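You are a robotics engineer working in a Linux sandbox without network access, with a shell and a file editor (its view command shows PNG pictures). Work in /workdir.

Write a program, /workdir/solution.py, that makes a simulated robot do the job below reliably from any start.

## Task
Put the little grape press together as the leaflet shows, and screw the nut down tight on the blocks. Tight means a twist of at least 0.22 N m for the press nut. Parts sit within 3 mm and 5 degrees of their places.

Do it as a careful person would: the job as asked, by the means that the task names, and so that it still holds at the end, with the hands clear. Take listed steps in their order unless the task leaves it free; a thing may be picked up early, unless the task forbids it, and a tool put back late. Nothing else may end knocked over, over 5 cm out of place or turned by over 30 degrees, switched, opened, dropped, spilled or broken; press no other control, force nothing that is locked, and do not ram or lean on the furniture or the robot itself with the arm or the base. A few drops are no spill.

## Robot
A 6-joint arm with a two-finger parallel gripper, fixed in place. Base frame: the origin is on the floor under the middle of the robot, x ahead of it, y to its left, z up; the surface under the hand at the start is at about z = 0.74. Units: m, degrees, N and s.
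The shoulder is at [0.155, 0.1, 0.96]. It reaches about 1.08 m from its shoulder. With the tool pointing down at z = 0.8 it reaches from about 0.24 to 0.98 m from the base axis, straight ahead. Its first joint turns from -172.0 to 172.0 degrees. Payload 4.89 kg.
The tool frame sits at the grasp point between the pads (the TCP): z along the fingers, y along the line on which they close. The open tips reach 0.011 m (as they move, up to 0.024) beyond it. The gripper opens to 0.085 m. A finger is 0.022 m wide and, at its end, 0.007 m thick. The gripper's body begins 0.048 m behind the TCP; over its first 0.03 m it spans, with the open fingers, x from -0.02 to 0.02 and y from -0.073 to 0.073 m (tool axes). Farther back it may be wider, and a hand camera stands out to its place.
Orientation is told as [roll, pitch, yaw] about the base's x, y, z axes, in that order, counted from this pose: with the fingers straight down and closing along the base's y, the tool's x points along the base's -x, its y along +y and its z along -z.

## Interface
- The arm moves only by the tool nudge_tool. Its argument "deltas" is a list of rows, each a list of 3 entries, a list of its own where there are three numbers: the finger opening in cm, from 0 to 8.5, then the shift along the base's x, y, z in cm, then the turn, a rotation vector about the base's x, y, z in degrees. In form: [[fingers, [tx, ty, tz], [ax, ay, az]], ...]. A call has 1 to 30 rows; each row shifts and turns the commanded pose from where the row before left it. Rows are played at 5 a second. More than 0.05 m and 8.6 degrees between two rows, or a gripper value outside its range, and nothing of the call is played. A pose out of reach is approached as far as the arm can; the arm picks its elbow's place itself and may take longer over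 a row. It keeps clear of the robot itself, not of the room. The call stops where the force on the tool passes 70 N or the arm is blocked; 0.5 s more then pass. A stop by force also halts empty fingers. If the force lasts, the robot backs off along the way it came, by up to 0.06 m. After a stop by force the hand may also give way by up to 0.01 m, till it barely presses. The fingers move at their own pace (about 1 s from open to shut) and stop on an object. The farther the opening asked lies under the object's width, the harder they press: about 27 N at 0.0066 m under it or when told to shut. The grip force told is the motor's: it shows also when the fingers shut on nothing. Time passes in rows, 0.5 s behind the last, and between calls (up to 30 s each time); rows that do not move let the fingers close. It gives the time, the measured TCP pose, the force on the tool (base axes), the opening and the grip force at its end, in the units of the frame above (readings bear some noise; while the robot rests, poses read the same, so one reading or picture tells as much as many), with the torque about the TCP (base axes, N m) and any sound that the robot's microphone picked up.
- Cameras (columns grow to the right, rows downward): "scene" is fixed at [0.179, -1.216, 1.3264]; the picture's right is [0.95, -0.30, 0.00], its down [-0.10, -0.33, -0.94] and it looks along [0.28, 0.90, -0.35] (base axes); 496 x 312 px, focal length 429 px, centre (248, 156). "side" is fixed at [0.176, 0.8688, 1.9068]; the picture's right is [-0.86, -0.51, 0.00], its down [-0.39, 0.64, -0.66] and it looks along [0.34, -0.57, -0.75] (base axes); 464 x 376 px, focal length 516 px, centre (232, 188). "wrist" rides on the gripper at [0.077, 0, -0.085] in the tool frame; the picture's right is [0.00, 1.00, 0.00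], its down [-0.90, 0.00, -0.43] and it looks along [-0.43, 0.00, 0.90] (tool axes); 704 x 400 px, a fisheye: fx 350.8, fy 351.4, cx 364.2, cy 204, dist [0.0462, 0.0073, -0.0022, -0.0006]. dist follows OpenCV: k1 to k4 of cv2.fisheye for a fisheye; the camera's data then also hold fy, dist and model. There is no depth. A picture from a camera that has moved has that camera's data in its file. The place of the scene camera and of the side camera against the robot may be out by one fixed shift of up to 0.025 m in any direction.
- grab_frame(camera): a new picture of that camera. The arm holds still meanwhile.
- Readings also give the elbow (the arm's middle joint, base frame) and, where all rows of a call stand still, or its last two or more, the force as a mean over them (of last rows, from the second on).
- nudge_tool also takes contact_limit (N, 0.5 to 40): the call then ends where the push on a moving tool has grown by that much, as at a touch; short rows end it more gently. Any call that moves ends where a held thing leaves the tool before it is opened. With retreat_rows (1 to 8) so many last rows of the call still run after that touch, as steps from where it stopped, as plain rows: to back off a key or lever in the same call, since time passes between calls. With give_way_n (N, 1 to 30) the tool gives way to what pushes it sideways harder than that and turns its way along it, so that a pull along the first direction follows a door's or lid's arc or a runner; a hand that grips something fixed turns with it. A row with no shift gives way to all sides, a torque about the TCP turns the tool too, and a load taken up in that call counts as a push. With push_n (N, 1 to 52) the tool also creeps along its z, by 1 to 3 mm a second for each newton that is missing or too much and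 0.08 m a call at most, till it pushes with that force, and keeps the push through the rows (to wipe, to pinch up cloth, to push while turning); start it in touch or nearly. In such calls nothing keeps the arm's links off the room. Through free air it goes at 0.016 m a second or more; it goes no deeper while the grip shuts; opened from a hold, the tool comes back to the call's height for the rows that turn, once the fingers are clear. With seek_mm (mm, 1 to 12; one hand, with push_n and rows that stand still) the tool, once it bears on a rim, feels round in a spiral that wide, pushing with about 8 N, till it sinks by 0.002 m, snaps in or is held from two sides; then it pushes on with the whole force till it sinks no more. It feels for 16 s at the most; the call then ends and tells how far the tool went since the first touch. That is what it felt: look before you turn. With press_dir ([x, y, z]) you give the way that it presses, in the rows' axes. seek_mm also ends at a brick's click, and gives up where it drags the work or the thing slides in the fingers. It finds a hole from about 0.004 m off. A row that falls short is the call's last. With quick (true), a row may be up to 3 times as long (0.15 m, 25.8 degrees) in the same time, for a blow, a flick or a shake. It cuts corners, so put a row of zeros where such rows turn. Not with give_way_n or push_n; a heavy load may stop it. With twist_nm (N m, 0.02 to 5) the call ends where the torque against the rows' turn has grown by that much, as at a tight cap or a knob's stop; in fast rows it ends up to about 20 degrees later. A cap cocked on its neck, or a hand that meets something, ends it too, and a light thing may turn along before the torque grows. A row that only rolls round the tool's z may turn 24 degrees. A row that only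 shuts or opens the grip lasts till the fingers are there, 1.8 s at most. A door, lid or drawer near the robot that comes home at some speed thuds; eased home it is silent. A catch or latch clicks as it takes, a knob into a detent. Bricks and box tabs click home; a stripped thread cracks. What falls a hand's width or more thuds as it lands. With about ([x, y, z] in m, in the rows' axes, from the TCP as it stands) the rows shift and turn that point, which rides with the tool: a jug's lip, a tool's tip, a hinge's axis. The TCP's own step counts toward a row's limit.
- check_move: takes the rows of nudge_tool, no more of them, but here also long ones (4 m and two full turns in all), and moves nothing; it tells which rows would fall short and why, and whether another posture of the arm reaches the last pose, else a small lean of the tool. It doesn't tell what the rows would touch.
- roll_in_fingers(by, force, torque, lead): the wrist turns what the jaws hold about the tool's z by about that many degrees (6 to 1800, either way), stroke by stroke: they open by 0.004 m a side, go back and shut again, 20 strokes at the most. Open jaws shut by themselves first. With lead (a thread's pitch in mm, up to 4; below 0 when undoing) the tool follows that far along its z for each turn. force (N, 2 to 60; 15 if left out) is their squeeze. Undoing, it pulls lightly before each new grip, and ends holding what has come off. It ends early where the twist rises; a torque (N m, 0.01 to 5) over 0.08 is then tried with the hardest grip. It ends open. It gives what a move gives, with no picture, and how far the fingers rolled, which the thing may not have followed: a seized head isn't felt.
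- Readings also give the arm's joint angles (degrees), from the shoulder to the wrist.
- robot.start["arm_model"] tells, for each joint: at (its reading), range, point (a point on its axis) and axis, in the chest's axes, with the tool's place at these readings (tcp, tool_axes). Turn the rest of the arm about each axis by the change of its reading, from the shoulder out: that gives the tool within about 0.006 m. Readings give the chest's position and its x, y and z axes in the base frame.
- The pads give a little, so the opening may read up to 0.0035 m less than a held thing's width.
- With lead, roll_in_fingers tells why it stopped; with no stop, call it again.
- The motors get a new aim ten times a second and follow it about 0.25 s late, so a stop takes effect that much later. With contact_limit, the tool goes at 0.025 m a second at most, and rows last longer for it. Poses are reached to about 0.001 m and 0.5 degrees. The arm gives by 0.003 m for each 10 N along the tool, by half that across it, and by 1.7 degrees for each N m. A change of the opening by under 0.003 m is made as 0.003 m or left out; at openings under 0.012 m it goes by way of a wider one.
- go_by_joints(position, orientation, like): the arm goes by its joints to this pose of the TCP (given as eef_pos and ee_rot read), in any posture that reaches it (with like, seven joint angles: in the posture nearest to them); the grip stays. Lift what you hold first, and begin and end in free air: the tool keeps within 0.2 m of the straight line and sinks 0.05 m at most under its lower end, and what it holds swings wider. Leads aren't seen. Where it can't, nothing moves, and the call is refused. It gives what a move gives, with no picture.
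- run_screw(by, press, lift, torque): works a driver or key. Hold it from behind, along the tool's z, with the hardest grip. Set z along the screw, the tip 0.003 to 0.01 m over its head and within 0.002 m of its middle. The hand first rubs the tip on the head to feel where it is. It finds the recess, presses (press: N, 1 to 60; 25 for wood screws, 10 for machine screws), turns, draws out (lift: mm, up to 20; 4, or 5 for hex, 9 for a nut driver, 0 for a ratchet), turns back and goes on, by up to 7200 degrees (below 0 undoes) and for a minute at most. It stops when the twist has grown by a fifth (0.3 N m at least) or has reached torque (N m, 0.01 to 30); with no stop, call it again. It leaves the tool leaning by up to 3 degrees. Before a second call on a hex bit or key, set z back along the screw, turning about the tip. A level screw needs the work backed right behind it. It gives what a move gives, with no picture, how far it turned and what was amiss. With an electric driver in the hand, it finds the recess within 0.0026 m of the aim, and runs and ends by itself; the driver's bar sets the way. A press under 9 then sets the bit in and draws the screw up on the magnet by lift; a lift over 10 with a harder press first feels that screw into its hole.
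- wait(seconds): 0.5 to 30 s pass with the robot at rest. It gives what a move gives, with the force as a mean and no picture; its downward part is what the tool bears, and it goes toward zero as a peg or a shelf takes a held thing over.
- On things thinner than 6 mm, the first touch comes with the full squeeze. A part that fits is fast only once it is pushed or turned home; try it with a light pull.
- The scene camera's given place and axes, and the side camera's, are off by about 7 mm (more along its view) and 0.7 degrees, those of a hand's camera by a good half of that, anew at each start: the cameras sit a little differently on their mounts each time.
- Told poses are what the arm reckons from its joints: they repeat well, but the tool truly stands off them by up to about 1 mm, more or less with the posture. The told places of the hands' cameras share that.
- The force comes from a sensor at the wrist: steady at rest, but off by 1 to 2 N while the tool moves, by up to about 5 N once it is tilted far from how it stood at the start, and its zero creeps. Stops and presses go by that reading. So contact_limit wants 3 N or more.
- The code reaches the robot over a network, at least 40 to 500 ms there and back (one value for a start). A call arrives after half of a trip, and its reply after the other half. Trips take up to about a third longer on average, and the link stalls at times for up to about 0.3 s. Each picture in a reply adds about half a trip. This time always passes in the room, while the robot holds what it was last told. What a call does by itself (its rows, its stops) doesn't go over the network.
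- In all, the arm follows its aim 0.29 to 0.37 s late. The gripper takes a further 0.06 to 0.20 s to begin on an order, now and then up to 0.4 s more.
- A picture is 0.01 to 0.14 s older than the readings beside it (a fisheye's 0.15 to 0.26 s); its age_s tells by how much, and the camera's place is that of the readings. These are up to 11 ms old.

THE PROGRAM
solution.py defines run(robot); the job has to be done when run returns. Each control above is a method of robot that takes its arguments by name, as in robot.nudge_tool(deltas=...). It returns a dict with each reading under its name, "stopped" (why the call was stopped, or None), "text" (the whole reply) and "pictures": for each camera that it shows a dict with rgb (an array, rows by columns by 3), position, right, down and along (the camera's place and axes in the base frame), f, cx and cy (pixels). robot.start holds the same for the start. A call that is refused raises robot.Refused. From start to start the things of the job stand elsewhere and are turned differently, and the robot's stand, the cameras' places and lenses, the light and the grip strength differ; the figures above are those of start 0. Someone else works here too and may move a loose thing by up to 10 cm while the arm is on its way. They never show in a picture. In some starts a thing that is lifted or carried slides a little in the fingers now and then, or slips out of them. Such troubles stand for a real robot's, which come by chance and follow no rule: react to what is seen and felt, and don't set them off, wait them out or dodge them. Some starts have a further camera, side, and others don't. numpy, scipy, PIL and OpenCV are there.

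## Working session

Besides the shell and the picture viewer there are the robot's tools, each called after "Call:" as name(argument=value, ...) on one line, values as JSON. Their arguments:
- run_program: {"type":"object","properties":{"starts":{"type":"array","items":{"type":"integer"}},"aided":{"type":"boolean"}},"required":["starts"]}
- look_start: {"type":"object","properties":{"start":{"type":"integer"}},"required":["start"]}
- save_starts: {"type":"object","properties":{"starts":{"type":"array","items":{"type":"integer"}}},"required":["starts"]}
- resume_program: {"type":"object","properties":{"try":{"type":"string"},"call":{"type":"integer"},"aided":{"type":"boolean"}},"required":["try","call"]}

Start 0 reads:
time_s: 0.0
eef_pos: [0.4226, -0.16, 1.0595]
ee_rot: [0.0, 0.0, 0.0]
wrist_force: [0.0, 0.0, 0.0]
torque: [0.0, 0.0, 0.0]
gripper_width: 0.0853
grasp_force: 0.2
joint angles: [-43.6, -15.4, 0.0, 115.4, 100.0, 90.0, -43.6]
elbow: [-0.017, 0.0829, 1.37]
chest position: [0.0002, -0.0001, 0.9599]
chest axes: [[1.0, 0.0, 0.0], [0.0, 1.0, 0.0], [0.0, 0.0, 1.0]]
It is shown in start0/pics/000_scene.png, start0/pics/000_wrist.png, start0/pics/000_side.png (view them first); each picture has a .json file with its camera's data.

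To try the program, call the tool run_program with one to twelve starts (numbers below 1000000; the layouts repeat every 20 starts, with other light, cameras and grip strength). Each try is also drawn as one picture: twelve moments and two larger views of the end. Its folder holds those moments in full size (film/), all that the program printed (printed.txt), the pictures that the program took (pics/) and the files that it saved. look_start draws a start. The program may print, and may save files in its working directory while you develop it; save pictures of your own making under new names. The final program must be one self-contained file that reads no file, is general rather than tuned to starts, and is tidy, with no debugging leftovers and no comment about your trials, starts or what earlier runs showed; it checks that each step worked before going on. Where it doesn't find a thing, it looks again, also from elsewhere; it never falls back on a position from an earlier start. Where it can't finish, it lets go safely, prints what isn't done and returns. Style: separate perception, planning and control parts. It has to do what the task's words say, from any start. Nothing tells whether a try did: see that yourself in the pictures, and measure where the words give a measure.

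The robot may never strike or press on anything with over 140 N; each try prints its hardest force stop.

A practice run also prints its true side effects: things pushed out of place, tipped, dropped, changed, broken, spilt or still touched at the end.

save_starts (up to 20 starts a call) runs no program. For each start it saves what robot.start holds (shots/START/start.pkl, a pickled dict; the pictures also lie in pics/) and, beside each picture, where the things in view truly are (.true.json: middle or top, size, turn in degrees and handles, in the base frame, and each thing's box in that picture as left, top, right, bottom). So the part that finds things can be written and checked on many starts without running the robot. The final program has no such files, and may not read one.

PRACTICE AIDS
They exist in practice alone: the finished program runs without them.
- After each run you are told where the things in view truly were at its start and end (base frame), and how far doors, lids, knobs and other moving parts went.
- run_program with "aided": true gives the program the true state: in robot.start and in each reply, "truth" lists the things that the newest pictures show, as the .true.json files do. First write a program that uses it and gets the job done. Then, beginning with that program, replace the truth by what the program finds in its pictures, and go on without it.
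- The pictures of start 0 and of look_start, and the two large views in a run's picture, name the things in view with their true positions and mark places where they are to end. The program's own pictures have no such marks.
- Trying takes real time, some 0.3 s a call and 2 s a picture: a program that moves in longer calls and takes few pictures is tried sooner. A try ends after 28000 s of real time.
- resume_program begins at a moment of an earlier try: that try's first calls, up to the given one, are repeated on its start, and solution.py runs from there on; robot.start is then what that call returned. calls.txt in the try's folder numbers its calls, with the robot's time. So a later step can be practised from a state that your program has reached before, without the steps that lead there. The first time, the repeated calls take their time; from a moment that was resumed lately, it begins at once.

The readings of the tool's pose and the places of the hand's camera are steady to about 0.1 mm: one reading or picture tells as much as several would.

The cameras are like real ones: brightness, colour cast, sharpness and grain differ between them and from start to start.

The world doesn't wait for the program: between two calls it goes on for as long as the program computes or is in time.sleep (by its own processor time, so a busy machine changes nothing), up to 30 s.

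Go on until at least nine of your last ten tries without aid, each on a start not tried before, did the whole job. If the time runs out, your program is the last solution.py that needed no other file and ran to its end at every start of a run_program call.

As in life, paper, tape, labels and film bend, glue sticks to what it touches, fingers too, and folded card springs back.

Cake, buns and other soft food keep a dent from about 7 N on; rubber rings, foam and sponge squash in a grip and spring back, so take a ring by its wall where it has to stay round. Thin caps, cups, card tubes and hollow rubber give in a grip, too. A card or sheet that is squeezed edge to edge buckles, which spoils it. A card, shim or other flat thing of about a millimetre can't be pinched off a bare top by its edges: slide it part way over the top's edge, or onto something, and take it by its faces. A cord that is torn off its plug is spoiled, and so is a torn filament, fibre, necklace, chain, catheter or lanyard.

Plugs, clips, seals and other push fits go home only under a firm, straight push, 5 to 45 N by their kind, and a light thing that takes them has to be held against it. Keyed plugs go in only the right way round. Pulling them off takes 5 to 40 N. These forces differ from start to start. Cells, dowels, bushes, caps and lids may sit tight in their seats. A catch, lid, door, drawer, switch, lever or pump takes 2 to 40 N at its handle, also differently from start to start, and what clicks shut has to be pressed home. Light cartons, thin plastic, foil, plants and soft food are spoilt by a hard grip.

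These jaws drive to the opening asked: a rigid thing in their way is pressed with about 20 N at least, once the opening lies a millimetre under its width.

```bash
cd /workdir; ls -laR . | head -50; for f in start0/pics/*.json; do echo $f; cat $f; echo; done; nproc; free -g; python3 -V; pip list 2>/dev/null
```

```text
.:
total 16
drwxr-xr-x  4 agent agent 4096 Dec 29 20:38 .
drwxr-xr-x 22 root  root  4096 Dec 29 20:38 ..
drwxr-xr-x  2 agent agent 4096 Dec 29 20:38 pics
drwxr-xr-x  3 agent agent 4096 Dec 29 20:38 start0

./pics:
total 8
drwxr-xr-x 2 agent agent 4096 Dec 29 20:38 .
drwxr-xr-x 4 agent agent 4096 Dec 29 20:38 ..

./start0:
total 12
drwxr-xr-x 3 agent agent 4096 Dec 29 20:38 .
drwxr-xr-x 4 agent agent 4096 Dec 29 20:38 ..
drwxr-xr-x 2 agent agent 4096 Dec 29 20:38 pics

./start0/pics:
total 1016
drwxr-xr-x 2 agent agent   4096 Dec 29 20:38 .
drwxr-xr-x 3 agent agent   4096 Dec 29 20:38 ..
-rw-r--r-- 1 agent agent    197 Jan  1  1970 000_scene.json
-rw-r--r-- 1 agent agent 257262 Jan  1  1970 000_scene.png
-rw-r--r-- 1 agent agent    198 Jan  1  1970 000_side.json
-rw-r--r-- 1 agent agent 308389 Jan  1  1970 000_side.png
-rw-r--r-- 1 agent agent    274 Jan  1  1970 000_wrist.json
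-rw-r--r-- 1 agent agent 448897 Jan  1  1970 000_wrist.png
start0/pics/000_scene.json
{"position": [0.179, -1.216, 1.3264], "right": [0.9541, -0.2996, 0.0], "down": [-0.1035, -0.3296, -0.9384], "along": [0.2811, 0.8953, -0.3455], "f": 428.6, "cx": 248.0, "cy": 156.0, "age_s": 0.066}
start0/pics/000_side.json
{"position": [0.176, 0.8688, 1.9068], "right": [-0.8582, -0.5132, 0.0], "down": [-0.3852, 0.6441, -0.6609], "along": [0.3392, -0.5672, -0.7504], "f": 516.5, "cx": 232.0, "cy": 188.0, "age_s": 0.059}
start0/pics/000_wrist.json
{"position": [0.3457, -0.1602, 1.1433], "right": [-0.0001, 1.0, 0.0002], "down": [0.9024, -0.0001, 0.4311], "along": [0.4311, 0.0003, -0.9024], "f": 350.8, "cx": 364.2, "cy": 204.0, "fy": 351.4, "dist": [0.0462, 0.0073, -0.0022, -0.0006], "model": "fisheye", "age_s": 0.224}
2
               total        used        free      shared  buff/cache   available
Mem:               3           0           3           0           0           3
Swap:              0           0           0
Python 3.13.15
```

View /workdir/start0/pics/000_scene.png

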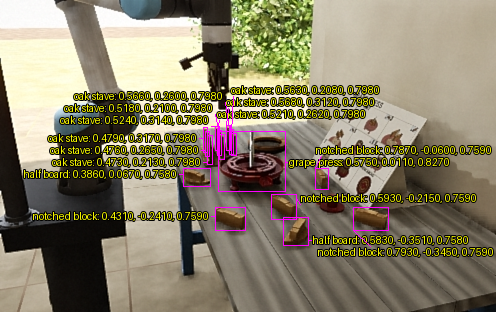

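View /workdir/start0/pics/000_wrist.png

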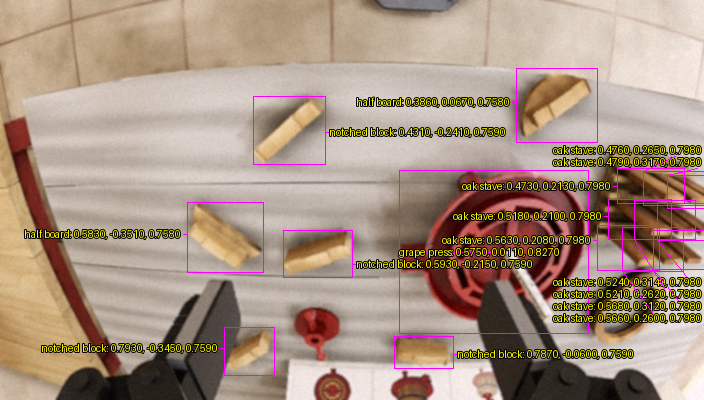

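View /workdir/start0/pics/000_side.png

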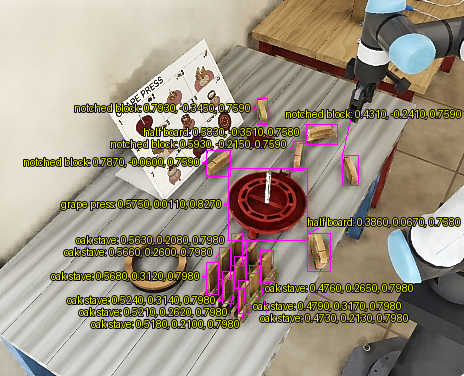

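Call:
save_starts(starts=[0,1,2,3,4,5,6,7,8,9,10,11,12,13,14,15,16,17,18,19])

```text
shots/0: start.pkl, pics/000_scene.true.json, pics/000_wrist.true.json, pics/000_side.true.json
shots/1: start.pkl, pics/000_scene.true.json, pics/000_wrist.true.json, pics/000_side.true.json
shots/2: start.pkl, pics/000_scene.true.json, pics/000_wrist.true.json, pics/000_side.true.json
shots/3: start.pkl, pics/000_scene.true.json, pics/000_wrist.true.json, pics/000_side.true.json
shots/4: start.pkl, pics/000_scene.true.json, pics/000_wrist.true.json, pics/000_side.true.json
shots/5: start.pkl, pics/000_scene.true.json, pics/000_wrist.true.json, pics/000_side.true.json
shots/6: start.pkl, pics/000_scene.true.json, pics/000_wrist.true.json, pics/000_side.true.json
shots/7: start.pkl, pics/000_scene.true.json, pics/000_wrist.true.json, pics/000_side.true.json
shots/8: start.pkl, pics/000_scene.true.json, pics/000_wrist.true.json, pics/000_side.true.json
shots/9: start.pkl, pics/000_scene.true.json, pics/000_wrist.true.json, pics/000_side.true.json
shots/10: start.pkl, pics/000_scene.true.json, pics/000_wrist.true.json, pics/000_side.true.json
shots/11: start.pkl, pics/000_scene.true.json, pics/000_wrist.true.json, pics/000_side.true.json
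shots/12: start.pkl, pics/000_scene.true.json, pics/000_wrist.true.json, pics/000_side.true.json
shots/13: start.pkl, pics/000_scene.true.json, pics/000_wrist.true.json, pics/000_side.true.json
shots/14: start.pkl, pics/000_scene.true.json, pics/000_wrist.true.json, pics/000_side.true.json
shots/15: start.pkl, pics/000_scene.true.json, pics/000_wrist.true.json, pics/000_side.true.json
shots/16: start.pkl, pics/000_scene.true.json, pics/000_wrist.true.json, pics/000_side.true.json
shots/17: start.pkl, pics/000_scene.true.json, pics/000_wrist.true.json, pics/000_side.true.json
shots/18: start.pkl, pics/000_scene.true.json, pics/000_wrist.true.json, pics/000_side.true.json
shots/19: start.pkl, pics/000_scene.true.json, pics/000_wrist.true.json, pics/000_side.true.json
```

```bash
cd /workdir; ls -R shots/0; for f in shots/0/pics/*.true.json; do echo $f; cat $f; echo; done; python3 -c "
import pickle
s=pickle.load(open('shots/0/start.pkl','rb'))
for k,v in s.items():
    if k=='pictures':
        for c,p in v.items(): print(c,{a:(b if a!='rgb' else b.shape) for a,b in p.items()})
    else: print(k,v)
"; python3 -c "import numpy, scipy, cv2, PIL; print(numpy.__version__, scipy.__version__, cv2.__version__, PIL.__version__)"; python3 -c "import matplotlib"; python3 -c "import torch"; which gcc g++ cc
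```

```text
shots/0:
pics
start.pkl

shots/0/pics:
000_scene.json
000_scene.png
000_scene.true.json
000_side.json
000_side.png
000_side.true.json
000_wrist.json
000_wrist.png
000_wrist.true.json
shots/0/pics/000_scene.true.json
{"time_s": 0.0, "things": [{"name": "grape press", "centre": [0.575, 0.011, 0.827], "size": [0.218, 0.244, 0.173], "yaw": 4.0, "tilt": 0, "foot_top_z": [0.74, 0.913], "box": [218, 131, 285, 191]}, {"name": "half board", "centre": [0.386, 0.067, 0.758], "size": [0.108, 0.047, 0.036], "yaw": 128.0, "tilt": 0, "foot_top_z": [0.74, 0.776], "box": [183, 168, 210, 186]}, {"name": "half board", "centre": [0.583, -0.351, 0.758], "size": [0.108, 0.047, 0.036], "yaw": -131.0, "tilt": 0, "foot_top_z": [0.74, 0.776], "box": [283, 217, 308, 245]}, {"name": "notched block", "centre": [0.593, -0.215, 0.759], "size": [0.086, 0.018, 0.038], "yaw": 111.0, "tilt": 0, "foot_top_z": [0.74, 0.778], "box": [271, 194, 296, 219]}, {"name": "notched block", "centre": [0.431, -0.241, 0.759], "size": [0.086, 0.018, 0.038], "yaw": 130.0, "tilt": 0, "foot_top_z": [0.74, 0.778], "box": [215, 207, 245, 230]}, {"name": "notched block", "centre": [0.787, -0.06, 0.759], "size": [0.086, 0.018, 0.038], "yaw": 78.0, "tilt": 0, "foot_top_z": [0.74, 0.778], "box": [315, 168, 328, 189]}, {"name": "notched block", "centre": [0.793, -0.345, 0.759], "size": [0.086, 0.018, 0.038], "yaw": 130.0, "tilt": 0, "foot_top_z": [0.74, 0.778], "box": [353, 207, 388, 230]}, {"name": "oak stave", "centre": [0.479, 0.317, 0.798], "size": [0.036, 0.01, 0.1], "yaw": -93.0, "tilt": 0, "foot_top_z": [0.748, 0.848], "box": [203, 127, 207, 152]}, {"name": "oak stave", "centre": [0.476, 0.265, 0.798], "size": [0.036, 0.01, 0.1], "yaw": -93.0, "tilt": 0, "foot_top_z": [0.748, 0.848], "box": [205, 131, 209, 156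]}, {"name": "oak stave", "centre": [0.473, 0.213, 0.798], "size": [0.036, 0.01, 0.1], "yaw": -93.0, "tilt": 0, "foot_top_z": [0.748, 0.848], "box": [207, 135, 212, 164]}, {"name": "oak stave", "centre": [0.524, 0.314, 0.798], "size": [0.036, 0.01, 0.1], "yaw": -93.0, "tilt": 0, "foot_top_z": [0.748, 0.848], "box": [215, 126, 219, 150]}, {"name": "oak stave", "centre": [0.521, 0.262, 0.798], "size": [0.036, 0.01, 0.1], "yaw": -93.0, "tilt": 0, "foot_top_z": [0.748, 0.848], "box": [217, 130, 221, 155]}, {"name": "oak stave", "centre": [0.518, 0.21, 0.798], "size": [0.036, 0.01, 0.1], "yaw": -93.0, "tilt": 0, "foot_top_z": [0.748, 0.848], "box": [219, 134, 224, 159]}, {"name": "oak stave", "centre": [0.568, 0.312, 0.798], "size": [0.036, 0.01, 0.1], "yaw": -93.0, "tilt": 0, "foot_top_z": [0.748, 0.848], "box": [226, 125, 230, 150]}, {"name": "oak stave", "centre": [0.566, 0.26, 0.798], "size": [0.036, 0.01, 0.1], "yaw": -93.0, "tilt": 0, "foot_top_z": [0.748, 0.848], "box": [229, 129, 233, 154]}, {"name": "oak stave", "centre": [0.563, 0.208, 0.798], "size": [0.036, 0.01, 0.1], "yaw": -93.0, "tilt": 0, "foot_top_z": [0.748, 0.848], "box": [231, 133, 236, 155]}]}
shots/0/pics/000_side.true.json
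{"time_s": 0.0, "things": [{"name": "grape press", "centre": [0.575, 0.011, 0.827], "size": [0.218, 0.244, 0.173], "yaw": 4.0, "tilt": 0, "foot_top_z": [0.74, 0.913], "box": [228, 168, 307, 240]}, {"name": "half board", "centre": [0.386, 0.067, 0.758], "size": [0.108, 0.047, 0.036], "yaw": 128.0, "tilt": 0, "foot_top_z": [0.74, 0.776], "box": [307, 233, 330, 271]}, {"name": "half board", "centre": [0.583, -0.351, 0.758], "size": [0.108, 0.047, 0.036], "yaw": -131.0, "tilt": 0, "foot_top_z": [0.74, 0.776], "box": [306, 124, 337, 144]}, {"name": "notched block", "centre": [0.593, -0.215, 0.759], "size": [0.086, 0.018, 0.038], "yaw": 111.0, "tilt": 0, "foot_top_z": [0.74, 0.778], "box": [293, 141, 303, 170]}, {"name": "notched block", "centre": [0.431, -0.241, 0.759], "size": [0.086, 0.018, 0.038], "yaw": 130.0, "tilt": 0, "foot_top_z": [0.74, 0.778], "box": [342, 155, 358, 185]}, {"name": "notched block", "centre": [0.787, -0.06, 0.759], "size": [0.086, 0.018, 0.038], "yaw": 78.0, "tilt": 0, "foot_top_z": [0.74, 0.778], "box": [206, 150, 230, 176]}, {"name": "notched block", "centre": [0.793, -0.345, 0.759], "size": [0.086, 0.018, 0.038], "yaw": 130.0, "tilt": 0, "foot_top_z": [0.74, 0.778], "box": [257, 98, 267, 124]}, {"name": "oak stave", "centre": [0.479, 0.317, 0.798], "size": [0.036, 0.01, 0.1], "yaw": -93.0, "tilt": 0, "foot_top_z": [0.748, 0.848], "box": [238, 280, 249, 313]}, {"name": "oak stave", "centre": [0.476, 0.265, 0.798], "size": [0.036, 0.01, 0.1], "yaw": -93.0, "tilt": 0, "foot_top_z": [0.748, 0.848], "box": [249, 265, 261, 297]}, {"name": "oak stave", "centre": [0.473, 0.213, 0.798], "size": [0.036, 0.01, 0.1], "yaw": -93.0, "tilt": 0, "foot_top_z": [0.748, 0.848], "box": [260, 250, 273, 282]}, {"name": "oak stave", "centre": [0.524, 0.314, 0.798], "size":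 [0.036, 0.01, 0.1], "yaw": -93.0, "tilt": 0, "foot_top_z": [0.748, 0.848], "box": [222, 271, 233, 303]}, {"name": "oak stave", "centre": [0.521, 0.262, 0.798], "size": [0.036, 0.01, 0.1], "yaw": -93.0, "tilt": 0, "foot_top_z": [0.748, 0.848], "box": [234, 256, 245, 288]}, {"name": "oak stave", "centre": [0.518, 0.21, 0.798], "size": [0.036, 0.01, 0.1], "yaw": -93.0, "tilt": 0, "foot_top_z": [0.748, 0.848], "box": [246, 241, 257, 273]}, {"name": "oak stave", "centre": [0.568, 0.312, 0.798], "size": [0.036, 0.01, 0.1], "yaw": -93.0, "tilt": 0, "foot_top_z": [0.748, 0.848], "box": [206, 262, 218, 294]}, {"name": "oak stave", "centre": [0.566, 0.26, 0.798], "size": [0.036, 0.01, 0.1], "yaw": -93.0, "tilt": 0, "foot_top_z": [0.748, 0.848], "box": [219, 247, 230, 279]}, {"name": "oak stave", "centre": [0.563, 0.208, 0.798], "size": [0.036, 0.01, 0.1], "yaw": -93.0, "tilt": 0, "foot_top_z": [0.748, 0.848], "box": [231, 233, 242, 265]}]}
shots/0/pics/000_wrist.true.json
{"time_s": 0.0, "things": [{"name": "grape press", "centre": [0.575, 0.011, 0.827], "size": [0.218, 0.244, 0.173], "yaw": 4.0, "tilt": 0, "foot_top_z": [0.74, 0.913], "box": [399, 170, 588, 333]}, {"name": "half board", "centre": [0.386, 0.067, 0.758], "size": [0.108, 0.047, 0.036], "yaw": 128.0, "tilt": 0, "foot_top_z": [0.74, 0.776], "box": [516, 68, 597, 142]}, {"name": "half board", "centre": [0.583, -0.351, 0.758], "size": [0.108, 0.047, 0.036], "yaw": -131.0, "tilt": 0, "foot_top_z": [0.74, 0.776], "box": [187, 202, 263, 272]}, {"name": "notched block", "centre": [0.593, -0.215, 0.759], "size": [0.086, 0.018, 0.038], "yaw": 111.0, "tilt": 0, "foot_top_z": [0.74, 0.778], "box": [283, 230, 352, 277]}, {"name": "notched block", "centre": [0.431, -0.241, 0.759], "size": [0.086, 0.018, 0.038], "yaw": 130.0, "tilt":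 0, "foot_top_z": [0.74, 0.778], "box": [253, 96, 325, 164]}, {"name": "notched block", "centre": [0.787, -0.06, 0.759], "size": [0.086, 0.018, 0.038], "yaw": 78.0, "tilt": 0, "foot_top_z": [0.74, 0.778], "box": [394, 336, 453, 368]}, {"name": "notched block", "centre": [0.793, -0.345, 0.759], "size": [0.086, 0.018, 0.038], "yaw": 130.0, "tilt": 0, "foot_top_z": [0.74, 0.778], "box": [224, 327, 274, 375]}, {"name": "oak stave", "centre": [0.479, 0.317, 0.798], "size": [0.036, 0.01, 0.1], "yaw": -93.0, "tilt": 0, "foot_top_z": [0.748, 0.848], "box": [667, 175, 727, 208]}, {"name": "oak stave", "centre": [0.476, 0.265, 0.798], "size": [0.036, 0.01, 0.1], "yaw": -93.0, "tilt": 0, "foot_top_z": [0.748, 0.848], "box": [643, 171, 707, 205]}, {"name": "oak stave", "centre": [0.473, 0.213, 0.798], "size": [0.036, 0.01, 0.1], "yaw": -93.0, "tilt": 0, "foot_top_z": [0.748, 0.848], "box": [617, 168, 684, 203]}, {"name": "oak stave", "centre": [0.524, 0.314, 0.798], "size": [0.036, 0.01, 0.1], "yaw": -93.0, "tilt": 0, "foot_top_z": [0.748, 0.848], "box": [657, 203, 716, 240]}, {"name": "oak stave", "centre": [0.521, 0.262, 0.798], "size": [0.036, 0.01, 0.1], "yaw": -93.0, "tilt": 0, "foot_top_z": [0.748, 0.848], "box": [634, 200, 695, 239]}, {"name": "oak stave", "centre": [0.518, 0.21, 0.798], "size": [0.036, 0.01, 0.1], "yaw": -93.0, "tilt": 0, "foot_top_z": [0.748, 0.848], "box": [608, 199, 671, 239]}, {"name": "oak stave", "centre": [0.568, 0.312, 0.798], "size": [0.036, 0.01, 0.1], "yaw": -93.0, "tilt": 0, "foot_top_z": [0.748, 0.848], "box": [653, 230, 704, 269]}, {"name": "oak stave", "centre": [0.566, 0.26, 0.798], "size": [0.036, 0.01, 0.1], "yaw": -93.0, "tilt": 0, "foot_top_z": [0.748, 0.848], "box": [622, 227, 683, 271]}, {"name": "oak stave", "centre": [0.563, 0.208, 0.798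], "size": [0.036, 0.01, 0.1], "yaw": -93.0, "tilt": 0, "foot_top_z": [0.748, 0.848], "box": [597, 225, 659, 270]}]}
stopped None
text time_s: 0.0
eef_pos: [0.4226, -0.16, 1.0595]
ee_rot: [0.0, 0.0, 0.0]
wrist_force: [0.0, 0.0, 0.0]
torque: [0.0, 0.0, 0.0]
gripper_width: 0.0853
grasp_force: 0.2
joint angles: [-43.6, -15.4, 0.0, 115.4, 100.0, 90.0, -43.6]
elbow: [-0.017, 0.0829, 1.37]
chest position: [0.0002, -0.0001, 0.9599]
chest axes: [[1.0, 0.0, 0.0], [0.0, 1.0, 0.0], [0.0, 0.0, 1.0]]
time_s 0.0
eef_pos [0.4226, -0.16, 1.0595]
ee_rot [0.0, 0.0, 0.0]
wrist_force [0.0, 0.0, 0.0]
torque [0.0, 0.0, 0.0]
gripper_width 0.0853
grasp_force 0.2
joint angles [-43.6, -15.4, 0.0, 115.4, 100.0, 90.0, -43.6]
elbow [-0.017, 0.0829, 1.37]
chest position [0.0002, -0.0001, 0.9599]
chest axes [[1.0, 0.0, 0.0], [0.0, 1.0, 0.0], [0.0, 0.0, 1.0]]
scene {'position': array([ 0.179 , -1.216 ,  1.3264]), 'right': array([ 0.9541, -0.2996,  0.    ]), 'down': array([-0.1035, -0.3296, -0.9384]), 'along': array([ 0.2811,  0.8953, -0.3455]), 'f': 428.6, 'cx': 248.0, 'cy': 156.0, 'age_s': 0.066, 'rgb': (312, 496, 3)}
wrist {'position': array([ 0.3457, -0.1602,  1.1433]), 'right': array([-1.e-04,  1.e+00,  2.e-04]), 'down': array([ 9.024e-01, -1.000e-04,  4.311e-01]), 'along': array([ 4.311e-01,  3.000e-04, -9.024e-01]), 'f': 350.8, 'cx': 364.2, 'cy': 204.0, 'fy': 351.4, 'dist': array([ 0.0462,  0.0073, -0.0022, -0.0006]), 'model': 'fisheye', 'age_s': 0.224, 'rgb': (400, 704, 3)}
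side {'position': array([0.176 , 0.8688, 1.9068]), 'right': array([-0.8582, -0.5132,  0.    ]), 'down': array([-0.3852,  0.6441, -0.6609]), 'along': array([ 0.3392, -0.5672, -0.7504]), 'f': 516.5, 'cx': 232.0, 'cy': 188.0, 'age_s': 0.059, 'rgb': (376, 464, 3)}
arm_model {'at': [-43.57, -15.42, 0.0, 115.44, 100.01, 90.01, -43.59], 'range': [[-170.0, 170.0], [-95.0, 112.0], [0.0, 0.0], [2.0, 164.0], [-66.0, 273.0], [-170.0, 170.0], [-175.0, 175.0]], 'point': [[0.06, 0.0, 0.0], [0.1551, 0.1, 0.0], [0.1551, 0.1, 0.0], [-0.0171, 0.083, 0.4097], [0.2626, -0.1831, 0.3415], [0.3502, -0.0911, 0.3415], [0.4226, -0.16, 0.2415]], 'axis': [[0.0, 0.0, 1.0], [0.6892, 0.7245, 0.0], [0.0, 0.0, 0.0], [0.6892, 0.7245, 0.0], [-0.6892, -0.7245, 0.0], [-0.7245, 0.6893, 0.0001], [-0.0002, 0.0, -1.0]], 'slides': [False, False, False, False, False, False, False], 'tcp': [0.4226, -0.16, 0.0995], 'tool_axes': [[-1.0, -0.0004, 0.0002], [-0.0004, 1.0, 0.0], [-0.0002, 0.0, -1.0]]}
2.3.5 1.16.1 4.12.0 12.3.0Traceback (most recent call last):
  File "<string>", line 1, in <module>
    import matplotlib
ModuleNotFoundError: No module named 'matplotlib'
Traceback (most recent call last):
  File "<string>", line 1, in <module>
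    import torch
ModuleNotFoundError: No module named 'torch'
which: no gcc in (/usr/local/sbin:/usr/local/bin:/usr/sbin:/usr/bin:/sbin:/bin)
which: no g++ in (/usr/local/sbin:/usr/local/bin:/usr/sbin:/usr/bin:/sbin:/bin)
which: no cc in (/usr/local/sbin:/usr/local/bin:/usr/sbin:/usr/bin:/sbin:/bin)
```

```bash
cd /workdir; mkdir -p dev tmp; cat > dev/mont.py <<'E'
import cv2, numpy as np, sys
def mont(ims, cols, scale=1.0, interp=cv2.INTER_CUBIC):
    ims=[cv2.resize(i,None,fx=scale,fy=scale,interpolation=interp) if scale!=1 else i for i in ims]
    h=max(i.shape[0] for i in ims); w=max(i.shape[1] for i in ims)
    rows=(len(ims)+cols-1)//cols
    M=np.zeros((rows*h,cols*w,3),np.uint8)
    for k,i in enumerate(ims):
        r,c=divmod(k,cols); M[r*h:r*h+i.shape[0],c*w:c*w+i.shape[1]]=i
    return M
if __name__=='__main__':
    out,cols,scale=sys.argv[1],int(sys.argv[2]),float(sys.argv[3])
    ims=[]
    for f in sys.argv[4:]:
        i=cv2.imread(f); cv2.putText(i,f[-28:],(3,12),0,0.4,(0,255,255),1); ims.append(i)
    cv2.imwrite(out,mont(ims,cols,scale,cv2.INTER_CUBIC if scale>1 else cv2.INTER_AREA))
E
python3 dev/mont.py tmp/a.png 3 1 shots/{0..8}/pics/000_wrist.png; python3 dev/mont.py tmp/b.png 4 1 shots/{0..11}/pics/000_side.png; python3 dev/mont.py tmp/c.png 4 1 shots/{0..11}/pics/000_scene.png
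```

```text
(no output)
```

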